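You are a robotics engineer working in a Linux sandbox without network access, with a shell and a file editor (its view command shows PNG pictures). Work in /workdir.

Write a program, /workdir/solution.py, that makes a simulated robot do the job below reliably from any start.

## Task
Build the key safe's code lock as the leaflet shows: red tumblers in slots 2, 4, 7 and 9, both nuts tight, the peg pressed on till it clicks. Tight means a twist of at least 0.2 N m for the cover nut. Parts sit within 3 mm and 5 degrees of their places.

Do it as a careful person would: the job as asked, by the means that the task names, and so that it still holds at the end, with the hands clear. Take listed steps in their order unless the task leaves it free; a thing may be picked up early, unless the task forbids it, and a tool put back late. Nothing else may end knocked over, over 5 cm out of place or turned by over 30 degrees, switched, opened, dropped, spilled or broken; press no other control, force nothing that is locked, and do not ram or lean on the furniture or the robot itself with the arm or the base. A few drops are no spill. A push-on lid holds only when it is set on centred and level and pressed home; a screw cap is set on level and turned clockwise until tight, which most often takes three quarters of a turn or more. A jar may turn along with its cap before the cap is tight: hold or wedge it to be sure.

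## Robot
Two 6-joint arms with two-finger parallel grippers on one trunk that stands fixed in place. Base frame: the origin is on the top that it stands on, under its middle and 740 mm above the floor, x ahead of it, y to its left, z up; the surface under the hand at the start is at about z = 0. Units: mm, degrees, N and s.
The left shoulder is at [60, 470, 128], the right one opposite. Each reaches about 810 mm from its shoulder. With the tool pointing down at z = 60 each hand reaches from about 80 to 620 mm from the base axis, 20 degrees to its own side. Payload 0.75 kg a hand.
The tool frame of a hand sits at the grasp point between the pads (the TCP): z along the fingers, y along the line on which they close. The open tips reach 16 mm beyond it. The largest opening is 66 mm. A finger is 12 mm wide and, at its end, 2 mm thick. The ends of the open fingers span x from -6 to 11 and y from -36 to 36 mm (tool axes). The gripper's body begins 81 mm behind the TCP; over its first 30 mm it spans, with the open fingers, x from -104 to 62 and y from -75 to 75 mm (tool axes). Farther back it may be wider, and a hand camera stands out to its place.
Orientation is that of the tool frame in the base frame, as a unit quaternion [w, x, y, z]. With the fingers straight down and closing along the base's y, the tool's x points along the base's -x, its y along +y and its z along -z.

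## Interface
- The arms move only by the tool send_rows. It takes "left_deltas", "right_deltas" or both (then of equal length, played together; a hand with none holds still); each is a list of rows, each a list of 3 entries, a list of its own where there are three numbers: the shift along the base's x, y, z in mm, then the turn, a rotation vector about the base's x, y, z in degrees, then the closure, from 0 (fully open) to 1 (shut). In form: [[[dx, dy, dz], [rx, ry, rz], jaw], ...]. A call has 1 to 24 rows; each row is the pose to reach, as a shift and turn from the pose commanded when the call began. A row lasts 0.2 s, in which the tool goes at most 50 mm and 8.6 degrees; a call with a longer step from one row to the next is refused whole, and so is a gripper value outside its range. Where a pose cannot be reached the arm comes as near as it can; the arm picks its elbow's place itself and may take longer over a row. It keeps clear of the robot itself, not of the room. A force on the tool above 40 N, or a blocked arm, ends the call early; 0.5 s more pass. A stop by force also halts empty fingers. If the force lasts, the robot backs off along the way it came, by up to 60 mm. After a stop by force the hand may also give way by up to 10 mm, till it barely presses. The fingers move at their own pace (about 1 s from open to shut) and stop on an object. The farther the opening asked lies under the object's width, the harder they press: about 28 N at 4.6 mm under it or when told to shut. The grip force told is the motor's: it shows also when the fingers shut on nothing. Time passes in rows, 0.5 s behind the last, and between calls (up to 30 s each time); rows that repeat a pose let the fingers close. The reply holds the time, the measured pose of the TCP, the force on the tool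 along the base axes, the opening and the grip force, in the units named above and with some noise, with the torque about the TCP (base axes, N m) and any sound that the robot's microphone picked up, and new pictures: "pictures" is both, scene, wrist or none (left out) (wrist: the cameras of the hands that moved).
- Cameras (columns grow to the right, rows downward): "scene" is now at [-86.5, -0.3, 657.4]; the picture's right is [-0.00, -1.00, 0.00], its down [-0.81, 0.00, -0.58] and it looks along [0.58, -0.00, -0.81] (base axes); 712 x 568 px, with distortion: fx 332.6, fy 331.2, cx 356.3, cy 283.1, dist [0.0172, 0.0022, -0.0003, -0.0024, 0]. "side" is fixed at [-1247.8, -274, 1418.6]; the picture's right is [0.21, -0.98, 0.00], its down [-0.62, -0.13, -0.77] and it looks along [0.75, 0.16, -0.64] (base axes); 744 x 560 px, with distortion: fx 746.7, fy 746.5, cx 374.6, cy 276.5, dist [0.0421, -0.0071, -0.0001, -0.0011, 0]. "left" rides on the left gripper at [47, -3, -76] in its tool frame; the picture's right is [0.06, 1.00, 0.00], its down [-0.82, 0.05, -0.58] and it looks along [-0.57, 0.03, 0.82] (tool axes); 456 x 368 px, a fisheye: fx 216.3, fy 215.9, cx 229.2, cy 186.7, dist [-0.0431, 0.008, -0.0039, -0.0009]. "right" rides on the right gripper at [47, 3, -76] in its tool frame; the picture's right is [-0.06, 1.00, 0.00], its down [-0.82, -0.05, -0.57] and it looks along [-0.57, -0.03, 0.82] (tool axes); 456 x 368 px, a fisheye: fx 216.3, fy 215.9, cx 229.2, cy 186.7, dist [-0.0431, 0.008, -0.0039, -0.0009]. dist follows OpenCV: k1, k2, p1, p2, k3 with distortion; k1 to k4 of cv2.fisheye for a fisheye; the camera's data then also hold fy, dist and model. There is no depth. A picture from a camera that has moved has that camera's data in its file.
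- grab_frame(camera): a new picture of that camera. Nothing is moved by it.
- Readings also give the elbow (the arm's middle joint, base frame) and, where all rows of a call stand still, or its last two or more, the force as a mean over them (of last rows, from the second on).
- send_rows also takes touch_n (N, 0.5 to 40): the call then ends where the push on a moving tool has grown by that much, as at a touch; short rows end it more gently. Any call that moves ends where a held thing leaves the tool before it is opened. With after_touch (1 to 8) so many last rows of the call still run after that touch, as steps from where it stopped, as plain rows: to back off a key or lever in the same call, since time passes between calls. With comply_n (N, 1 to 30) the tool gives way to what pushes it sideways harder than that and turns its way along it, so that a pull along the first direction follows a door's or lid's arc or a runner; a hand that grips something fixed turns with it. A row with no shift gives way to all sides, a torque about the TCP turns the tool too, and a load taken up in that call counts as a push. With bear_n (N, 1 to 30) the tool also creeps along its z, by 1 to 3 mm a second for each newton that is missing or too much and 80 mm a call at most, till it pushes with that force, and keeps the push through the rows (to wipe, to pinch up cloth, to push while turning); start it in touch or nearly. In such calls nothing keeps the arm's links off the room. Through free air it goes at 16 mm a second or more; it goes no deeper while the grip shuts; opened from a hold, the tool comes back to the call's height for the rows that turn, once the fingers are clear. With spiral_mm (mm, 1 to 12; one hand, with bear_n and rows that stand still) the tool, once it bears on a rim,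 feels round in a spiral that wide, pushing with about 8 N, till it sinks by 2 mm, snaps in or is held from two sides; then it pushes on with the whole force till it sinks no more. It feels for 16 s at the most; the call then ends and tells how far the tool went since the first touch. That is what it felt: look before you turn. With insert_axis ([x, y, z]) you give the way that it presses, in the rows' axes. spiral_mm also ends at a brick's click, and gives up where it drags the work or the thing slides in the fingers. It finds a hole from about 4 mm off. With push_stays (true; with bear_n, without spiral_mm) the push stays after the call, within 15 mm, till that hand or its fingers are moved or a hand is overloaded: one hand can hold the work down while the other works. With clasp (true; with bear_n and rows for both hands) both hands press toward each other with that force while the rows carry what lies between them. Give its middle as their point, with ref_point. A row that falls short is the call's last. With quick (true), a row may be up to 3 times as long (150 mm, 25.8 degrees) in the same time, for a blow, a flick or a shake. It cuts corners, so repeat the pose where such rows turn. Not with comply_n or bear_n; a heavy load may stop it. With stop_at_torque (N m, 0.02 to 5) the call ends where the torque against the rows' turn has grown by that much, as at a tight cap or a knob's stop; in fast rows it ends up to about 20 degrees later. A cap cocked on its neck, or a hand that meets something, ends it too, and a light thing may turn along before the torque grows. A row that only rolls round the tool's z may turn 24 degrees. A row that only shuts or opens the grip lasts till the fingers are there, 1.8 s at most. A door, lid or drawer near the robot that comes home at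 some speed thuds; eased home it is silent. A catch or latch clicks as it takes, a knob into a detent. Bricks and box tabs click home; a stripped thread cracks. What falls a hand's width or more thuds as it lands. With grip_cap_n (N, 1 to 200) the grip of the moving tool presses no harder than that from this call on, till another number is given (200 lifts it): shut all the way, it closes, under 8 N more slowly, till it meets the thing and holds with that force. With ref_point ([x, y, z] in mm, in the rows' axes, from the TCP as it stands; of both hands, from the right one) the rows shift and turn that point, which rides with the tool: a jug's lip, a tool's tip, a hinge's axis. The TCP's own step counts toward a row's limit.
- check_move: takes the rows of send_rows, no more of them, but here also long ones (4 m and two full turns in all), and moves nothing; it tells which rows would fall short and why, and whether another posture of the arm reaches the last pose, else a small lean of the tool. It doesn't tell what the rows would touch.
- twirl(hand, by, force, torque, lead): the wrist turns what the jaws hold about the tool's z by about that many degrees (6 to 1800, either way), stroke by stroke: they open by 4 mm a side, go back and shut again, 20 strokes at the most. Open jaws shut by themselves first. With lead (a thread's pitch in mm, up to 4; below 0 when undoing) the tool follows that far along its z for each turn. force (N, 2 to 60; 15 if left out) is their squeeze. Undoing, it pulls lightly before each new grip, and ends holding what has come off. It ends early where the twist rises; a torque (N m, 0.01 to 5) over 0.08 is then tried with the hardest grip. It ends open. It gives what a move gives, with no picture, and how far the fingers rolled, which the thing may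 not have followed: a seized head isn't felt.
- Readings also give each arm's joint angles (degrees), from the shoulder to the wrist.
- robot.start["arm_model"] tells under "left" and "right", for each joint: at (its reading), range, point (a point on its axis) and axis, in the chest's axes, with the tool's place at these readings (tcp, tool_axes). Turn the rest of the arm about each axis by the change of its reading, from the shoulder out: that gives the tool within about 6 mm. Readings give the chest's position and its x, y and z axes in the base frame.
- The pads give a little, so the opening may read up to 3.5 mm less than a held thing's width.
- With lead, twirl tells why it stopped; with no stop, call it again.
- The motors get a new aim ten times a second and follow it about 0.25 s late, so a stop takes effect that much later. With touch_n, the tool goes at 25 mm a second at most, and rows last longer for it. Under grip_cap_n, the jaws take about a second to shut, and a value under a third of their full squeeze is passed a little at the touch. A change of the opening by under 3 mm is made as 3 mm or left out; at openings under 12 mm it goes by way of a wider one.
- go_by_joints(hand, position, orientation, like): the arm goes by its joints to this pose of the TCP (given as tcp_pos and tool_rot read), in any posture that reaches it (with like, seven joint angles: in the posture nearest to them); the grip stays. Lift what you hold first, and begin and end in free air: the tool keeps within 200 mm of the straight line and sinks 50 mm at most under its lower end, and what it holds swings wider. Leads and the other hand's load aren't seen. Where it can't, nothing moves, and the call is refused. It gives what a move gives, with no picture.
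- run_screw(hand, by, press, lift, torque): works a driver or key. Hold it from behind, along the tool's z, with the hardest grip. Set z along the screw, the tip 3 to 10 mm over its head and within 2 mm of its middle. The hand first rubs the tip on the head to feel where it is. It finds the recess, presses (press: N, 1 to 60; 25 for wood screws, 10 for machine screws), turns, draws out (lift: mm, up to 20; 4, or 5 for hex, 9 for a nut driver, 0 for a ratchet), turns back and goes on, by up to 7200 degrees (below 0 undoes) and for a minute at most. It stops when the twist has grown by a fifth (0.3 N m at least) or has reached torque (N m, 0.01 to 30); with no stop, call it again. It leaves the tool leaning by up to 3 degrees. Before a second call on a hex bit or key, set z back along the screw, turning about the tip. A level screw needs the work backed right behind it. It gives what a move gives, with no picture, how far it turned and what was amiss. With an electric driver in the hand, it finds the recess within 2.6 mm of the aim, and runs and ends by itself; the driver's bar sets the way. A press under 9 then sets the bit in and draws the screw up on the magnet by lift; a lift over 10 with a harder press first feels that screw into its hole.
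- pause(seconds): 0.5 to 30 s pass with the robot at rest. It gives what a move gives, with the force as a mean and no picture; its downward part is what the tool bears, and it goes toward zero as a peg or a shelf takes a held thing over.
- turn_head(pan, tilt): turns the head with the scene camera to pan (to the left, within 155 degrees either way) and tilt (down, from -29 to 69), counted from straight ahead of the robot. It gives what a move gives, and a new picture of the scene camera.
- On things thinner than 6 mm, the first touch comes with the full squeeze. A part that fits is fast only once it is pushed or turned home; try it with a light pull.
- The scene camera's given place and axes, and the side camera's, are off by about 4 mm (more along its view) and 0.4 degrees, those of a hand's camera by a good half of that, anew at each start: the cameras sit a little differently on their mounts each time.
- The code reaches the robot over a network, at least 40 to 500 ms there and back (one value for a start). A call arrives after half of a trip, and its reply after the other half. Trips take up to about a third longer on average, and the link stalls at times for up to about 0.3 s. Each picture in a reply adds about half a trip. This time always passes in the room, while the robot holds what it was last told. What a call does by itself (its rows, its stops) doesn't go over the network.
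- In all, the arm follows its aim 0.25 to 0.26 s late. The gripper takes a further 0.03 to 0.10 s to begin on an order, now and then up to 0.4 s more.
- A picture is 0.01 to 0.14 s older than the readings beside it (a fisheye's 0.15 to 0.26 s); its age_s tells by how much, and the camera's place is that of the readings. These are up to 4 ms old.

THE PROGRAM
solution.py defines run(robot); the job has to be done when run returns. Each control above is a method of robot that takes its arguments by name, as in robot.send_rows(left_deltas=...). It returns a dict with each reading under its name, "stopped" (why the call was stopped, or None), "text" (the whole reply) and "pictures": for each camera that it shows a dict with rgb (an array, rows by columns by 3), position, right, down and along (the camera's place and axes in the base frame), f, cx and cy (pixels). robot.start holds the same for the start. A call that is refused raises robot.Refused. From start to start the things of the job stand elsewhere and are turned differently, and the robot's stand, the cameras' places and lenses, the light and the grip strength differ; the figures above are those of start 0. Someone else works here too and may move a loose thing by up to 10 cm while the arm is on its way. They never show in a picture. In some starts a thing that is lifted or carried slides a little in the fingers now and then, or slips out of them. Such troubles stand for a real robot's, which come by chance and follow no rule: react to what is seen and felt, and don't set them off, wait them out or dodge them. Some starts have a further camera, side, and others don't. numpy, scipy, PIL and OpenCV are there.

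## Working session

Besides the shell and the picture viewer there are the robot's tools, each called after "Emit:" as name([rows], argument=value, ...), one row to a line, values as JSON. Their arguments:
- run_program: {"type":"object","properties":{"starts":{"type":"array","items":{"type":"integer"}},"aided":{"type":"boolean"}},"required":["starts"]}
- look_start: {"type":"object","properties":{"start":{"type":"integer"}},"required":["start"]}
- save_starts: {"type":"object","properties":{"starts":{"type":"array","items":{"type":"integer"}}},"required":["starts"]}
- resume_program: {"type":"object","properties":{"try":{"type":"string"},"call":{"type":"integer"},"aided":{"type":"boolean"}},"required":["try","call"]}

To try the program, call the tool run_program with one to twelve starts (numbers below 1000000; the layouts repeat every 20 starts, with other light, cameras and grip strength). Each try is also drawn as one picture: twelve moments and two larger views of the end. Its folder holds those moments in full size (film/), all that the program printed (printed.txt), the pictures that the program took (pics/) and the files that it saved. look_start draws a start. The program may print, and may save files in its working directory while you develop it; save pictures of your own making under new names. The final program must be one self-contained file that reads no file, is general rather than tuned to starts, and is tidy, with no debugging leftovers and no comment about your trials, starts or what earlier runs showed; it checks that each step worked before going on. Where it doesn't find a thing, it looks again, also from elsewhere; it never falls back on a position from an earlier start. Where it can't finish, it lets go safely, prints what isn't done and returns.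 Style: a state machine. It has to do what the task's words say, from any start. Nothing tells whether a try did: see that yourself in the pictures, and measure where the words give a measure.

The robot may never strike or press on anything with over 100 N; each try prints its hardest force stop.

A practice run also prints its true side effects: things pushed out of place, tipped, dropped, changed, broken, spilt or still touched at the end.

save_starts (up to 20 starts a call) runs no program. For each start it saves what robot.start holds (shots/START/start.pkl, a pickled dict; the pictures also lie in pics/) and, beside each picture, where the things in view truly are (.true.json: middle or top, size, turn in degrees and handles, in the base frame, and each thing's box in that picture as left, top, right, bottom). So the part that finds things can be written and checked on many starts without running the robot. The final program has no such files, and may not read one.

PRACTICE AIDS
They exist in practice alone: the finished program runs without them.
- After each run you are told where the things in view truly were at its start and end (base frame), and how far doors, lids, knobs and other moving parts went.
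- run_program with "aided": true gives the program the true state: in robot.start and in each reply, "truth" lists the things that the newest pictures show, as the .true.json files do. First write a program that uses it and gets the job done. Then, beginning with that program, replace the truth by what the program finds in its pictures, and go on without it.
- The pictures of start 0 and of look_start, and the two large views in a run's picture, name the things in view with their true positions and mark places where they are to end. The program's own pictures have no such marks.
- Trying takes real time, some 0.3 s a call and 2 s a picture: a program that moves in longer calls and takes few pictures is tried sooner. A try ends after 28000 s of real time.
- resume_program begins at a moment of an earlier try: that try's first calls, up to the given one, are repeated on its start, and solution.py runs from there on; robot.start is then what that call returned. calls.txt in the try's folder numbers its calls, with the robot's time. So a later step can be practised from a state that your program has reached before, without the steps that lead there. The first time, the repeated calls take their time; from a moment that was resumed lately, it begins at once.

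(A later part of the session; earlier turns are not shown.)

```bash
cd /workdir && ls && wc -l src/*.py && cat build.sh && cat src/10_geometry.py src/20_view.py
```

```text
build.sh
data
dev
mont.py
old
pics
runs
shots
solution.py
src
start0
tmp
   99 src/10_geometry.py
   80 src/20_view.py
  185 src/30_board.py
  294 src/40_parts.py
  278 src/50_arm.py
  235 src/60_plan.py
  526 src/70_job.py
 1697 total
#!/bin/bash
# usage: build.sh [final | RESUME-tuple]
cd /workdir
python - "$@" <<'PY'
import glob,sys
s='\n\n\n'.join(open(f).read().strip('\n') for f in sorted(glob.glob('src/*.py')))+'\n'
a=sys.argv[1:]
if a[:1]!=['final']:
    s+='\n'+open('dev/rec.py').read()+open('dev/hook.py').read()
    if a: s=s.replace('RESUME=None','RESUME='+a[0])
open('solution.py','w').write(s);compile(s,'s','exec')
PY
"""Builds the key safe's code lock with two arms.

Poses are 4x4 matrices in mm and degrees. Unless named otherwise they are in the board frame:
its origin is on the table under the place of the lock case, its axes are the work board's.
"""
import itertools
import re
from dataclasses import dataclass, replace
from enum import Enum

import cv2
import numpy as np
from scipy.spatial.transform import Rotation

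inv = np.linalg.inv
norm = np.linalg.norm
X, Y, Z = 0, 1, 2


class Setback(Exception):
    """Something did not go as expected; the job looks again and goes on from there."""


# ---------------------------------------------------------------- geometry

def shift(x=0.0, y=0.0, z=0.0):
    x, y, z = np.broadcast_arrays(x, y, z)
    pose = np.tile(np.eye(4), x.shape + (1, 1))
    pose[..., :3, 3] = np.stack([x, y, z], -1)
    return pose


def turn(axis, degrees):
    angle = np.radians(degrees)
    pose = np.tile(np.eye(4), np.shape(angle) + (1, 1))
    i, j = (axis + 1) % 3, (axis + 2) % 3
    pose[..., i, i] = pose[..., j, j] = np.cos(angle)
    pose[..., j, i] = np.sin(angle)
    pose[..., i, j] = -np.sin(angle)
    return pose


def twist(vector):
    """The pose given by a shift and a rotation vector."""
    pose = np.eye(4)
    pose[:3, :3] = cv2.Rodrigues(np.radians(vector[3:6]))[0]
    pose[:3, 3] = vector[:3]
    return pose


def untwist(pose):
    return np.r_[pose[:3, 3], Rotation.from_matrix(pose[:3, :3]).as_rotvec(degrees=True)]


def nudge(pose, vector):
    """The pose shifted along, and turned on the spot about, the axes of its parent frame."""
    moved = twist(vector)
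    moved[:3, :3] = moved[:3, :3] @ pose[:3, :3]
    moved[:3, 3] += pose[:3, 3]
    return moved


def gap(start, end):
    """The vector that nudges one pose onto another."""
    return np.r_[end[:3, 3] - start[:3, 3], untwist(end @ inv(start))[3:]]


def carry(pose, points):
    return np.atleast_2d(points) @ np.swapaxes(pose[..., :3, :3], -1, -2) + pose[..., None, :3, 3]


def unit(vectors):
    return vectors / (norm(vectors, axis=-1, keepdims=True) + 1e-12)


def angle_between(a, b):
    return np.degrees(np.arccos(np.clip(np.sum(unit(a) * unit(b), -1), -1, 1)))


def tilt_of(pose):
    """How far the pose's z axis is off the vertical, be it up or down."""
    return np.degrees(np.arccos(np.abs(pose[..., 2, 2]).clip(0, 1)))


def grid(*axes):
    return np.array(list(itertools.product(*axes)), float)


def solve(residuals, x, prior, scale, steps=3):
    """Robust least squares with a zero-mean prior; gives the solution and its information."""
    for _ in range(steps):
        r = residuals(x)
        jacobian = np.array([residuals(x + step) - r for step in np.eye(len(x)) * 0.01]).T * 100
        weighted = jacobian.T / (1 + (r / scale) ** 2)
        information = weighted @ jacobian
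        x = x - np.linalg.solve(information + prior, weighted @ r + prior @ x)
    return x, information


# ---------------------------------------------------------------- pictures

class View:
    """One picture with its lens and the pose of its camera."""

    def __init__(self, picture):
        self.rgb = cv2.GaussianBlur(np.asarray(picture["rgb"], np.float32), (0, 0), 0.7)
        self.focal = np.array([picture["f"], picture.get("fy", picture["f"])])
        self.centre = np.array([picture["cx"], picture["cy"]])
        self.fisheye = picture.get("model") == "fisheye"
        self.dist = np.array(picture.get("dist", [0] * 5), float)
        axes = np.array([picture["right"], picture["down"], picture["along"]]).T
        self.pose = shift(*picture["position"])
        self.pose[:3, :3] = Rotation.from_matrix(axes).as_matrix()
        self.clear = np.ones(self.rgb.shape[:2], np.uint8)
        if self.fisheye:
            rows, columns = np.indices(self.clear.shape)
            self.clear[np.hypot(columns - self.centre[0], rows - self.centre[1]) > self.focal[0]] = 0

    def project(self, points, pose=None):
        pose = self.pose if pose is None else pose
        p = (points - pose[:3, 3]) @ pose[:3, :3]
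        k = self.dist
        if self.fisheye:
            r = np.hypot(p[..., 0], p[..., 1]) + 1e-9
            angle = np.arctan2(r, p[..., 2])
            a = np.minimum(angle, 1.3) ** 2
            bent = angle * (1 + a * (k[0] + a * (k[1] + a * (k[2] + a * k[3]))))
            return p[..., :2] * (bent / r)[..., None] * self.focal + self.centre
        depth = np.maximum(p[..., 2], 0.25 * norm(p, axis=-1))
        x, y = p[..., 0] / depth, p[..., 1] / depth
        r = x * x + y * y
        gain = 1 + r * (k[0] + r * (k[1] + r * k[4]))
        return np.stack([x * gain + 2 * k[2] * x * y + k[3] * (r + 2 * x * x),
                         y * gain + 2 * k[3] * x * y + k[2] * (r + 2 * y * y)], -1) * self.focal + self.centre

    def rays(self, pixels):
        plane = ((np.reshape(pixels, (-1, 1, 2)) - self.centre) / self.focal).astype(float)
        undistort = cv2.fisheye.undistortPoints if self.fisheye else cv2.undistortPoints
        plane = undistort(plane, np.eye(3), self.dist)[:, 0]
        return unit(np.c_[plane, np.ones(len(plane))]) @ self.pose[:3, :3].T

    def hit(self, pixels, height):
        """Where the pixels' rays meet the level plane at that height."""
        rays, eye = self.rays(pixels), self.pose[:3, 3]
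        return eye + rays * ((height - eye[2]) / np.minimum(rays[:, 2], -1e-3))[:, None]


def sample(image, pixels):
    if not pixels.size:
        return np.zeros(pixels.shape[:-1] + image.shape[2:], image.dtype)
    places = np.reshape(pixels, (-1, pixels.shape[-2], 2)).astype(np.float32)
    return cv2.remap(image, places, None, cv2.INTER_LINEAR).reshape(pixels.shape[:-1] + image.shape[2:])


def disc(size):
    return cv2.getStructuringElement(cv2.MORPH_ELLIPSE, (int(size) | 1,) * 2)


def edge_normals(view, points, tangents, outwards, pose=None):
    """Pixels of edge points, their normals in the picture and the pixels per mm along those."""
    pixels = view.project(points, pose)
    along = view.project(points + 0.1 * tangents, pose) - pixels
    normals = unit(np.c_[along[:, 1], -along[:, 0]])
    gain = 10 * np.sum((view.project(points + 0.1 * outwards, pose) - pixels) * normals, 1)
    return pixels, normals * np.sign(gain)[:, None], np.abs(gain)


def seek_edges(image, pixels, normals, reach):
    """Where the image falls most steeply along each normal, and how steeply (0: nowhere)."""
    steps = np.arange(-reach - 1, reach + 1.01, 0.5)
    profile = sample(image, pixels[:, None] + normals[:, None] * steps[:, None])
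    fall = (profile[:, :-4] - profile[:, 4:]) / 2
    best = fall.argmax(1)
    inner = best.clip(1, fall.shape[1] - 2)
    before, peak, after = (fall[np.arange(len(best)), inner + i] for i in (-1, 0, 1))
    offset = steps[2:-2][inner] + (0.25 * (before - after) / np.minimum(before - 2 * peak + after, -1e-6)).clip(-1, 1)
    return pixels + normals * offset[:, None], np.where(best == inner, peak, 0)
```

```bash
cd /workdir && cat src/30_board.py
```

```text
# ---------------------------------------------------------------- the board and the lock case

MAT_TOP, RACK_TOP, CASE_TOP, RAIL_TOP, COVER_TOP, STUD_TOP = 12.0, 21.3, 37.0, 52.0, 58.0, 72.0
SLOTS = {digit: (28.0 if i < 5 else -28.0, 50.0 - 25 * (i % 5))
         for i, digit in enumerate((1, 2, 3, 4, 5, 6, 7, 8, 9, 0))}
CODE = (2, 4, 7, 9)
CHANNEL, POCKET, STUDS = (0.0, 11.0), (0.0, -55.0), ((0.0, 83.0), (0.0, -83.0))
RACKS = ((-45.0, 230.0), (45.0, 230.0))


@dataclass(eq=False)
class Box:
    pose: np.ndarray
    half: np.ndarray


def block(centre, half_x, half_y, top, bottom=0.0):
    return Box(shift(*centre, (top + bottom) / 2), np.array([half_x, half_y, (top - bottom) / 2]))


def moved(pose, boxes):
    return [Box(pose @ box.pose, box.half) for box in boxes]


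BOARD = block((45, 0), 160, 350, MAT_TOP, -50)
BOARD_BOXES = [block((0, 0), 2000, 2000, 0, -200), BOARD] + [block(rack, 16, 98, RACK_TOP) for rack in RACKS]
CASE_BOXES = [block((0, 0), 52, 98, CASE_TOP)] + [block(stud, 39.4, 7.1, RAIL_TOP) for stud in STUDS]
STUD_BOXES = [block(stud, 3, 3, STUD_TOP) for stud in STUDS]


def in_boxes(boxes, points):
    """The points in each box's own frame, and the boxes' half sizes."""
    return carry(inv([box.pose for box in boxes]), points), np.array([box.half for box in boxes])[:, None]


def distances(boxes, points):
    """Signed distance of every point from every box."""
    local, half = in_boxes(boxes, points)
    x, y, z = np.moveaxis(np.abs(local) - half, -1, 0)
    return np.sqrt(x.clip(0) ** 2 + y.clip(0) ** 2 + z.clip(0) ** 2) + np.maximum(np.maximum(x, y), z).clip(None, 0)


def hidden(eye, points, boxes, margin=1.5):
    """Which points lie behind or deep in one of the boxes; a box does not hide its own surface."""
    local, half = in_boxes(boxes, points)
    way = in_boxes(boxes, eye)[0] - local + 1e-9
    low, high = (-half - margin - local) / way, (half + margin - local) / way
    enter, leave = np.minimum(low, high).max(-1), np.maximum(low, high).min(-1)
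    return ((enter > 0) & (enter < 1) & (leave > enter) | (np.abs(local) < half - 1.5).all(-1)).any(0)


def rim(centre, half_x, half_y, height, spacing, hole=False):
    """Edge points of a level rectangle: place, and direction from bright to dark."""
    rows = []
    for normal in np.array([(1, 0), (-1, 0), (0, 1), (0, -1)]):
        side = np.abs(normal[::-1]) * (half_x, half_y)
        for t in np.linspace(-1, 1, max(4, int(2 * side.max() / spacing) + 1))[1:-1]:
            rows.append([*(centre + normal * (half_x, half_y) + t * side), height, *(-normal if hole else normal), 0])
    return np.array(rows)


def bench_edges():
    """Edge points, their directions, which are the case's, and which show only if a wall faces the camera."""
    around = carry(turn(Z, np.arange(0, 360, 30)), [1, 0, 0])[:, 0]
    board = [rim((45, 0), 156, 346, MAT_TOP, 10, hole=True)] + [rim(rack, 16, 98, RACK_TOP, 9) for rack in RACKS]
    board_rims = [rim((x, y + 40 * i), 7.5, 4.5, RACK_TOP, 4, hole=True) for x, y in RACKS for i in range(-2, 3)]
    case_rims = [rim(slot, 7.55, 4.7, CASE_TOP, 3, hole=True) for slot in SLOTS.values()]
    case_rims += [rim(stud, 39.4, 7.1, RAIL_TOP, 7) for stud in STUDS]
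    case_rims += [rim(CHANNEL, 6.6, 50.7, CASE_TOP, 6, hole=True), np.c_[(*POCKET, CASE_TOP) + 7.6 * around, -around]]
    groups = [np.vstack(board), np.vstack(board_rims), rim((0, 0), 52, 98, CASE_TOP, 6), np.vstack(case_rims)]
    group = np.repeat(np.arange(4), [len(rows) for rows in groups])
    return *np.split(np.vstack(groups), 2, 1), group >= 2, group % 2 == 1


EDGES, EDGE_OUTWARDS, ON_CASE, NEEDS_WALL = bench_edges()
EDGE_BIAS = 0.14


class Bench:
    """Where the lock case and the parts are, as far as it is known."""

    def __init__(self):
        self.case = np.eye(4)
        self.case_spread = np.zeros((3, 3))
        self.parts = []

    def doubt_case(self, mm):
        """The case stands loose on the board, so it may have slid by about that much."""
        self.case_spread += np.diag([mm, mm, mm / 2]) ** 2

    def fixtures(self):
        return BOARD_BOXES + moved(self.case, CASE_BOXES + STUD_BOXES)

    def boxes(self, *but):
        parts = [part for part in self.parts if part not in but]
        return self.fixtures() + [box for part in parts for box in moved(part.pose, part.kind.boxes)]

    def support_height(self, points):
        """The height of what a thing rests on at these places."""
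        boxes = BOARD_BOXES + moved(self.case, CASE_BOXES[:1])
        boxes += [moved(part.pose, COVER.boxes)[0] for part in self.parts if part.kind is COVER]
        local, half = in_boxes(boxes, points)
        tops = np.array([[box.pose[2, 3] + box.half[2]] for box in boxes])
        return np.max((np.abs(local) < half)[..., :2].all(-1) * tops, 0)

    def shifted_case(self, x):
        return nudge(self.case, [x[0], x[1], 0, 0, 0, x[2]])

    def edges(self, case, chosen=slice(None)):
        return np.where(ON_CASE[chosen, None], carry(case, EDGES[chosen]), EDGES[chosen])

    def visible_edges(self, view, case, boxes):
        points = self.edges(case)
        outwards = np.where(ON_CASE[:, None], EDGE_OUTWARDS @ case[:3, :3].T, EDGE_OUTWARDS)
        pixels, normals, gain = edge_normals(view, points, np.cross(outwards, [0, 0, 1]), outwards)
        to_eye = view.pose[:3, 3] - points
        wall_pixels = 10 * view.focal[0] * np.sum(to_eye * outwards, 1) / np.sum(to_eye ** 2, 1)
        seen = (sample(view.clear, pixels) > 0) & (gain > 0.25) & (~NEEDS_WALL | (wall_pixels > 3))
        seen[seen] = ~hidden(view.pose[:3, 3], points[seen], boxes)
        return np.flatnonzero(seen), pixels[seen], normals[seen]

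    def search_turn(self, view):
        """The turn of the camera that lays the long outlines best on the mat's borders."""
        chosen, _, normals = self.visible_edges(view, self.case, self.boxes())
        points, normals = self.edges(self.case, chosen)[~NEEDS_WALL[chosen]], normals[~NEEDS_WALL[chosen]]
        red, green = view.rgb[..., 0], view.rgb[..., 1]
        off_mat = np.clip(10 * (red - green) / (red + green + 10) + 1, -1, 1) * view.clear
        off_mat = cv2.GaussianBlur(off_mat, (0, 0), 3)

        def score(vector):
            pixels = view.project(points, view.pose @ twist(vector))
            return np.sum(sample(off_mat, pixels - 4 * normals) - sample(off_mat, pixels + 4 * normals))

        steps = np.arange(-9.1, 9.2, 1.3)
        best = max(grid([0], [0], [0], steps, steps, np.arange(-8, 8.1, 2)), key=score)
        return gap(view.pose, view.pose @ twist(best))

    def register(self, view, covariance, lost=False):
        """Corrects camera and case by the edges in the picture. Gives the information on the camera, or None."""
        guess, boxes = view.pose, self.boxes()
        image = view.rgb[..., 0] / max(np.percentile(view.rgb[::4, ::4, 0], 90), 60)
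        self.doubt_case(0.08)
        prior = np.zeros((9, 9))
        prior[:6, :6], prior[6:, 6:] = inv(covariance), inv(self.case_spread)
        x = np.r_[self.search_turn(view) if lost else np.zeros(6), 0, 0, 0]
        for reach in (12, 8, 5, 3, 2, 2) if lost else (7, 4, 2, 2):
            view.pose = nudge(guess, x)
            expected, pixels, normals = self.visible_edges(view, self.shifted_case(x[6:]), boxes)
            view.pose = guess
            found, strength = seek_edges(image, pixels, normals, reach)
            chosen, found, normals = (a[strength > 0.03] for a in (expected, found, normals))
            if len(chosen) < 15:
                return None

            def residuals(x):
                projected = view.project(self.edges(self.shifted_case(x[6:]), chosen), nudge(guess, x))
                return np.sum((projected - found) * normals, 1) + EDGE_BIAS

            x, information = solve(residuals, x, prior / 2, reach / 4)
        if np.sum(np.abs(residuals(x)) < 1) < 0.5 * len(expected):
            return None
        view.pose, self.case = nudge(guess, x), self.shifted_case(x[6:])
        posterior = inv(2 * information + prior)
        self.case_spread = posterior[6:, 6:]
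        return inv(posterior[:6, :6]) - prior[:6, :6]

    def find_base(self, view):
        """The robot's base in the board frame, from a picture of the head camera; None without a board."""
        white = np.median(view.rgb[view.rgb[..., 2] >= np.percentile(view.rgb[..., 2], 88)], 0)
        red, green, blue = np.moveaxis((view.rgb + 5) / white, -1, 0)
        mat = ((green > 1.27 * red) & (blue > 1.27 * red) & (blue < 1.35 * green)).astype(np.uint8)
        count, labels, stats, _ = cv2.connectedComponentsWithStats(cv2.morphologyEx(mat, cv2.MORPH_OPEN, disc(3)))
        if count < 2:
            return None
        rows, columns = np.nonzero(labels == 1 + stats[1:, cv2.CC_STAT_AREA].argmax())
        centre, size, angle = cv2.minAreaRect(view.hit(np.c_[columns, rows], MAT_TOP)[:, :2].astype(np.float32))
        angle = (angle + (90 if size[0] > size[1] else 0) + 90) % 180 - 90
        reported = view.pose
        view.pose = inv(shift(*centre) @ turn(Z, angle) @ shift(-BOARD.pose[0, 3])) @ reported
        if self.register(view, np.diag([15, 15, 15, 1, 1, 1]) ** 2) is None:
            return None
        base = turn(Z, gap(reported, view.pose)[5])
        return shift(*(view.pose[:2, 3] - (base @ reported)[:2, 3])) @ base
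```

```bash
cd /workdir && cat src/40_parts.py
```

```text
# ---------------------------------------------------------------- the parts

def chamfered(half, inset=0.0, length=0.0):
    """Corners of a block whose top and bottom ends taper."""
    x, y, z = half
    signs = grid((1, -1), (1, -1), (1, -1))
    return np.vstack([signs * (x, y, z - length), signs * (x - inset, y - inset, z)])


def lathe(*profile):
    """Corners of a turned shape, from pairs of radius and height."""
    return carry(turn(Z, np.arange(0, 360, 15)), [(radius, 0, height) for radius, height in profile]).reshape(-1, 3)


@dataclass
class Pinch:
    """Two opposite faces to grip, across y of the frame, with their half size and the spots (x, z) for the pads."""
    frame: np.ndarray
    width: float
    face: tuple
    spots: np.ndarray
    cost: float = 0.0


def all_round(width, heights):
    return [Pinch(turn(Z, spin), width, (99, 99), grid([0], heights)) for spin in range(0, 180, 15)]


@dataclass(eq=False)
class Kind:
    """A sort of part. Its frame is in the middle of its bounding box, with z up as it is built in.

    rests holds the ways it can lie, in groups by the number of quarter turns that bring it upright.
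    """
    name: str
    colour: str
    pieces: list
    rests: list
    pinches: list
    round: bool = False
    reversible: bool = True

    def __post_init__(self):
        self.corners = np.vstack(self.pieces)
        self.half = self.corners.max(0)
        self.boxes = [Box(shift(*(p.max(0) + p.min(0)) / 2), np.ptp(p, axis=0) / 2) for p in self.pieces]
        self.symmetries = turn(Z, np.arange(0, 360, 15 if self.round else 180 if self.reversible else 360))
        if self.reversible:
            self.symmetries = np.vstack([self.symmetries, self.symmetries @ turn(X, 180)])


@dataclass(eq=False)
class Part:
    kind: Kind
    pose: np.ndarray
    score: float = 0.0
    exact: bool = False
    seated: bool = False

    @property
    def centre(self):
        return self.pose[:3, 3]


UPRIGHT, ON_SIDE, ON_END, INVERTED = np.eye(4), turn(X, 90), turn(Y, 90), turn(X, 180)
TUMBLER = ([chamfered((7, 4, 14), 1.3, 2.5)], [[UPRIGHT], [ON_SIDE, ON_END]],
           [Pinch(UPRIGHT, 8, (7, 11.5), grid((-3, 0, 3), (-7, 0, 7))),
            Pinch(turn(Z, 90), 14, (4, 11.5), grid((-3.5, -2, 0, 2, 3.5), (-7, 0, 7))),
            Pinch(ON_SIDE, 28, (6, 3), grid((-2, 0, 2), (-2, 0, 2)), 2)])
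RED, BLUE = Kind("red tumbler", "red", *TUMBLER), Kind("blue tumbler", "blue", *TUMBLER)
SLIDE = Kind("slide", "yellow", [chamfered((49.7, 5.7, 11.7))], [[UPRIGHT], [ON_END], [ON_SIDE]],
             [Pinch(UPRIGHT, 12, (50, 10), grid((-20, 0, 20), (-6, 0, 6))),
              Pinch(ON_SIDE, 24, (49, 5), grid((-20, 0, 20), (-2, 0, 2)))])
SPRING = Kind("spring", "steel", [lathe((7, -13), (7, 13))], [[UPRIGHT], [ON_SIDE]],
              all_round(14, (-8, -4, 0, 4, 8)), round=True)
NUT = Kind("nut", "yellow", [lathe((13.2, -2.5), (13.2, 6.5)), lathe((8, -6.5), (8, -2.5))],
           [[UPRIGHT], [ON_SIDE], [INVERTED]], all_round(26, (1,)), round=True, reversible=False)
PEG = Kind("peg", "yellow", [lathe((9, -13), (9, -0.8)), lathe((5.2, -1), (5.2, 10)), lathe((7.9, 9.6), (7.9, 13))],
           [[UPRIGHT], [turn(X, 94)], [INVERTED]], all_round(18, (-6,)), round=True, reversible=False)
COVER = Kind("cover", "black",
             [chamfered((45, 98, 2)) - (0, 0, 11), chamfered((16, 22, 6)) - (0, 0, 3), lathe((3.5, 3), (3.5, 13))],
             [[UPRIGHT]], [Pinch(UPRIGHT, 44, (16, 9), grid([0], [-2.5])),
                           Pinch(turn(Z, 90), 32, (22, 9), grid([0], [-2.5]), 3)], reversible=False)
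KINDS = [COVER, SLIDE, NUT, PEG, RED, BLUE, SPRING]


# ---------------------------------------------------------------- finding the parts

MAT_GRID = grid(range(-105, 200, 8), range(-340, 341, 8), [MAT_TOP])


def tints(rgb):
    """For each colour, a contrast that is about zero or less on table, mat, wood and metal."""
    red, green, blue = np.moveaxis(rgb, -1, 0)
    return {"red": red - 1.7 * green + 0.7 * blue, "blue": blue - green,
            "yellow": green - blue - 1.4 * np.maximum(red - green, 0)}


def add_cues(view):
    """Gives a placed view, for each colour, a vote from -1 to 1 per pixel and an image for exact edges."""
    pixels = view.project(MAT_GRID)
    mat = sample(view.rgb, pixels)[sample(view.clear, pixels) > 0]
    mat = np.vstack([mat[(mat[:, 1] > 1.2 * mat[:, 0]) & (mat[:, 1] > 25)], (80, 117, 110)])
    balance = (65, 100, 102) / np.median(mat / mat[:, 1:2], 0) / np.percentile(mat[:, 1], 75)
    rgb = view.rgb * balance.astype(np.float32)
    log = np.log(rgb + 4)
    chroma, view.edges = tints(log), tints(rgb)
    view.votes = {colour: ((chroma[colour] - limit) / 0.1).clip(-1, 1)
                  for colour, limit in (("red", 0.2), ("blue", 0.17), ("yellow", 0.35))}
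    view.votes["red"] = np.minimum(view.votes["red"], (log[..., 0] - log[..., 2]) / 0.1).clip(-1, 1)
    view.votes["yellow"][(view.rgb[..., 1] > 240) & (chroma["yellow"] > 0.12) & (chroma["yellow"] < 0.4)] = 0.3
    grey = np.minimum((log[..., 0] - log[..., 1] + 0.3) / 0.06, (0.2 - np.abs(chroma["blue"])) / 0.06)
    grey = np.minimum(grey, -view.votes["red"]).clip(-1, 1)
    size = 7 if view.fisheye else 3
    light = log[..., 1]
    groove = np.minimum((cv2.morphologyEx(light, cv2.MORPH_CLOSE, disc(5 * size)) - light - 0.4) / 0.1, grey)
    if not view.fisheye:
        speck = grey - cv2.dilate(cv2.morphologyEx(grey, cv2.MORPH_OPEN, disc(13)), disc(3)) - 1
        groove = np.maximum(groove, speck)
    steel = np.minimum(cv2.dilate(groove, disc(size)), cv2.morphologyEx(grey, cv2.MORPH_CLOSE, disc(size)))
    view.votes["steel"] = cv2.morphologyEx(steel, cv2.MORPH_OPEN, disc(size)).clip(-1, 1)
    view.votes["black"] = np.minimum(grey, (4.65 - light) / 0.1).clip(-1, 1)
    for colour in ("steel", "black"):
        view.edges[colour] = 15 * cv2.GaussianBlur(view.votes[colour], (0, 0), 1)
    for votes in view.votes.values():
        votes *= view.clear
    return view


def outline(view, kind, pose, count=48):
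    """Points on the part's outline as the camera sees it: in its own frame, as pixels, and their normals."""
    eye = carry(inv(pose), view.pose[:3, 3])[0]
    ahead = unit(-eye)
    across = np.linalg.svd(ahead[None])[2][1:] * norm(eye)

    def flat(points):
        return ((points - eye) @ across.T / np.maximum((points - eye) @ ahead, 1)[:, None]).astype(np.float32)

    pieces = kind.pieces
    if kind is SLIDE and view.fisheye:  # its walls mirror the mat, so only its upper face shows as brass
        up = np.eye(3)[np.abs(pose[2, :3]).argmax()] * pose[2, :3]
        pieces = [kind.corners[kind.corners @ up > 0]]
    rings = [piece[cv2.convexHull(flat(piece), returnPoints=False)[:, 0]] for piece in pieces]
    lengths = [np.r_[0, np.cumsum(norm(flat(np.roll(ring, -1, 0)) - flat(ring), axis=1))] for ring in rings]
    spacing = min(max(length[-1] for length in lengths) / count, 4 if kind is COVER else 1.8)
    rows = []
    for ring, length in zip(rings, lengths):
        places = np.arange(spacing / 2, length[-1], spacing)
        index = np.searchsorted(length, places) - 1
        sides = np.roll(ring, -1, 0)[index] - ring[index]
        points = ring[index] + sides * ((places - length[index]) / np.diff(length)[index])[:, None]
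        others = [flat(other) for other in rings if other is not ring]
        free = [all(cv2.pointPolygonTest(other, point, True) < -0.7 for other in others)
                for point in flat(points).tolist()]
        rows.append(np.hstack([points, unit(sides), unit(points - ring.mean(0))])[free])
    points, tangents, outwards = np.split(np.vstack(rows), 3, 1)
    pixels, normals, _ = edge_normals(view, points, tangents, outwards, inv(pose) @ view.pose)
    return points, pixels, normals


def refine(views, kind, pose, boxes, freedom, reaches=(4, 2, 2)):
    """Fits the outline in all views. The rows of freedom are the ways in which the pose may be off.

    Gives the pose and the share of the outline that lies on edges.
    """
    x, met, seen, whole = np.zeros(7), 0, 0, 0
    prior = np.diag(np.r_[np.zeros(6), 8.0])
    prior[:6, :6] = inv(freedom.T @ freedom) / 2
    for stage, reach in enumerate(reaches):
        matches, seen, whole = [], 0, 0
        for view in views:
            points, pixels, normals = outline(view, kind, nudge(pose, x))
            shown = sample(view.clear, pixels) > 0
            shown &= ~hidden(view.pose[:3, 3], carry(nudge(pose, x), points), boxes, 0.3)
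            seen, whole = seen + shown.sum(), whole + len(shown)
            votes = view.votes[kind.colour]
            image = view.edges[kind.colour] if stage >= len(reaches) - 2 else 15 * votes
            found, strength = seek_edges(image, pixels[shown], normals[shown], reach)
            good = (strength > 1.5) & (sample(votes, found - (2.5 if view.fisheye else 1.2) * normals[shown]) > -0.5)
            matches.append((view, points[shown][good], found[good], normals[shown][good]))

        def residuals(x):
            trial, blur = nudge(pose, x), x[6]
            return blur + np.concatenate([np.sum((view.project(carry(trial, points)) - found) * normals, 1)
                                          for view, points, found, normals in matches])

        x = solve(residuals, x, prior, reach / 3)[0]
        x[6] = np.clip(x[6], -0.6, 0.6)
        met = np.sum(np.exp(-residuals(x) ** 2 / 2))
    return nudge(pose, x), met / max(seen, 0.2 * whole)


def rested(kind, rotation, point, height):
    """The pose in which the part, so turned, rests at that place on a surface of that height."""
    return shift(point[0], point[1], height - carry(rotation, kind.corners)[:, 2].min()) @ rotation


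def paint(image, view, pieces, pose, origin=(0, 0)):
    for piece in pieces:
        pixels = np.round((view.project(carry(pose, piece)) - origin) * 16).astype(np.int32)
        cv2.fillConvexPoly(image, cv2.convexHull(pixels), 1, cv2.LINE_8, 4)
    return image


def postures(kind, leaning):
    """The turns in which a part may be found: resting on a face, or leaning anyhow."""
    rests = sum(kind.rests, [])
    if leaning:
        rests = [turn(X, tilt) @ turn(Z, spin) for tilt in range(0, 91 if kind.reversible else 181, 30)
                 for spin in ([0] if kind.round or tilt == 0 else range(0, 180, 45))]
    step = 30 if leaning else 6 if kind.half.max() > 30 else 15
    span = 90 if kind is COVER or kind.reversible and not leaning else 180
    return [turn(Z, yaw) @ rest for rest in rests
            for yaw in ([0] if kind.round and tilt_of(rest) < 1 else range(-span, span, step))]


RESTING, PROPPED, LEANING = (np.diag(spread) for spread in (
    (6, 6, 0.2, 0.3, 0.3, 20), (6, 6, 4, 1.5, 1.5, 20), (6, 6, 6, 20, 20, 20)))


def match(bench, views, votes, kind, point, leaning):
    """The part of that kind which fits best near the point, and the votes that it covers in square mm."""
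    steps = np.arange(-18, 18.1, 1.5) * (2.5 if kind is COVER else 1)
    places = grid(point[0] + steps, point[1] + steps, range(-12, 25, 3) if leaning else [6 if kind is COVER else 0])
    places[:, 2] = (places[:, 2] + bench.support_height(places)).clip(0)
    support = bench.support_height(point)[0]
    guesses = []
    for rotation in postures(kind, leaning):
        pose, covered = rested(kind, rotation, point, support), 0
        centres = places + (0, 0, pose[2, 3] - support)
        for view, image in zip(views, votes):
            scale = view.focal[0] / norm(view.pose[:3, 3] - point)
            size, reach = int(1.3 * norm(kind.half) * scale) + 2, int(1.7 * steps[-1] * scale) + 2
            middle = view.project(pose[:3, 3])
            shape = paint(np.zeros((2 * size + 1,) * 2, np.float32), view, kind.pieces, pose, middle - size)
            window = cv2.getRectSubPix(image, (2 * (size + reach) + 1,) * 2, middle.tolist())
            response = cv2.matchTemplate(window, shape, cv2.TM_CCORR) / float(scale ** 2 * len(views))
            covered += sample(response, view.project(centres) - middle + reach)
        guesses.append((covered.max(), shift(*centres[covered.argmax()]) @ rotation))
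    guesses.sort(key=lambda guess: -guess[0])
    close = views[0].fisheye
    freedom = LEANING if leaning else PROPPED if kind is COVER and close else RESTING
    fits = []
    for covered, pose in guesses[:(8 if leaning else 4) if close else 1]:
        pose, score = refine(views, kind, pose, bench.boxes(), freedom, (7, 4, 3, 2, 2) if close else (2, 2))
        fits.append((Part(kind, pose, score, close and score > 0.5), covered))
    return max(fits, key=lambda fit: fit[0].score)


def find_parts(bench, views, within, kinds):
    """Adds to the bench the parts of these kinds that show at places for which within() holds."""
    for colour in dict.fromkeys(kind.colour for kind in kinds):
        votes = [view.votes[colour].copy() for view in views]
        open_pixels = [(image > 0).astype(np.uint8) for image in votes]

        def explain(pieces, pose):
            for view, image, pixels in zip(views, votes, open_pixels):
                shape = paint(np.zeros_like(pixels), view, pieces, pose)
                image[shape > 0] = 0
                pixels[cv2.dilate(shape, disc(7 if view.fisheye else 3)) > 0] = 0

        for part in bench.parts:
            if part.kind.colour == colour or colour == "steel":
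                explain(part.kind.pieces, part.pose)
        if colour in ("steel", "black"):
            for box in bench.fixtures()[2:]:
                explain([chamfered(box.half)], box.pose)
        for view, pixels in zip(views, open_pixels):
            for _ in range(20):
                _, labels, stats, middles = cv2.connectedComponentsWithStats(pixels)
                middles = np.nan_to_num(middles)
                points = view.hit(middles, bench.support_height(view.hit(middles, 25)) + 10)
                areas = stats[:, cv2.CC_STAT_AREA] * (norm(points - view.pose[:3, 3], axis=1) / view.focal[0]) ** 2
                areas *= within(points) & (np.arange(len(areas)) > 0)
                blob = areas.argmax()
                if areas[blob] < (4000 if colour == "black" else 60 if view.fisheye else 30):
                    break
                sorts = [kind for kind in kinds if kind.colour == colour and (kind is not SLIDE or areas[blob] > 400)]
                best = None
                for leaning in (False, True)[:1 + (view.fisheye and colour != "black")] if sorts else ():
                    fits = [match(bench, views, votes, kind, points[blob], leaning) for kind in sorts]
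                    part, covered = max(fits, key=lambda fit: fit[1] * (fit[0].score + 0.3))
                    if covered > 0 and part.score > (best.score + 0.1 if best else 0.25):
                        best = part
                    if part.score > 0.7:
                        break
                before = pixels[labels == blob].sum()
                if best:
                    bench.parts.append(best)
                    explain(best.kind.pieces, best.pose)
                if pixels[labels == blob].sum() > 0.85 * before:
                    pixels[labels == blob] = 0
```

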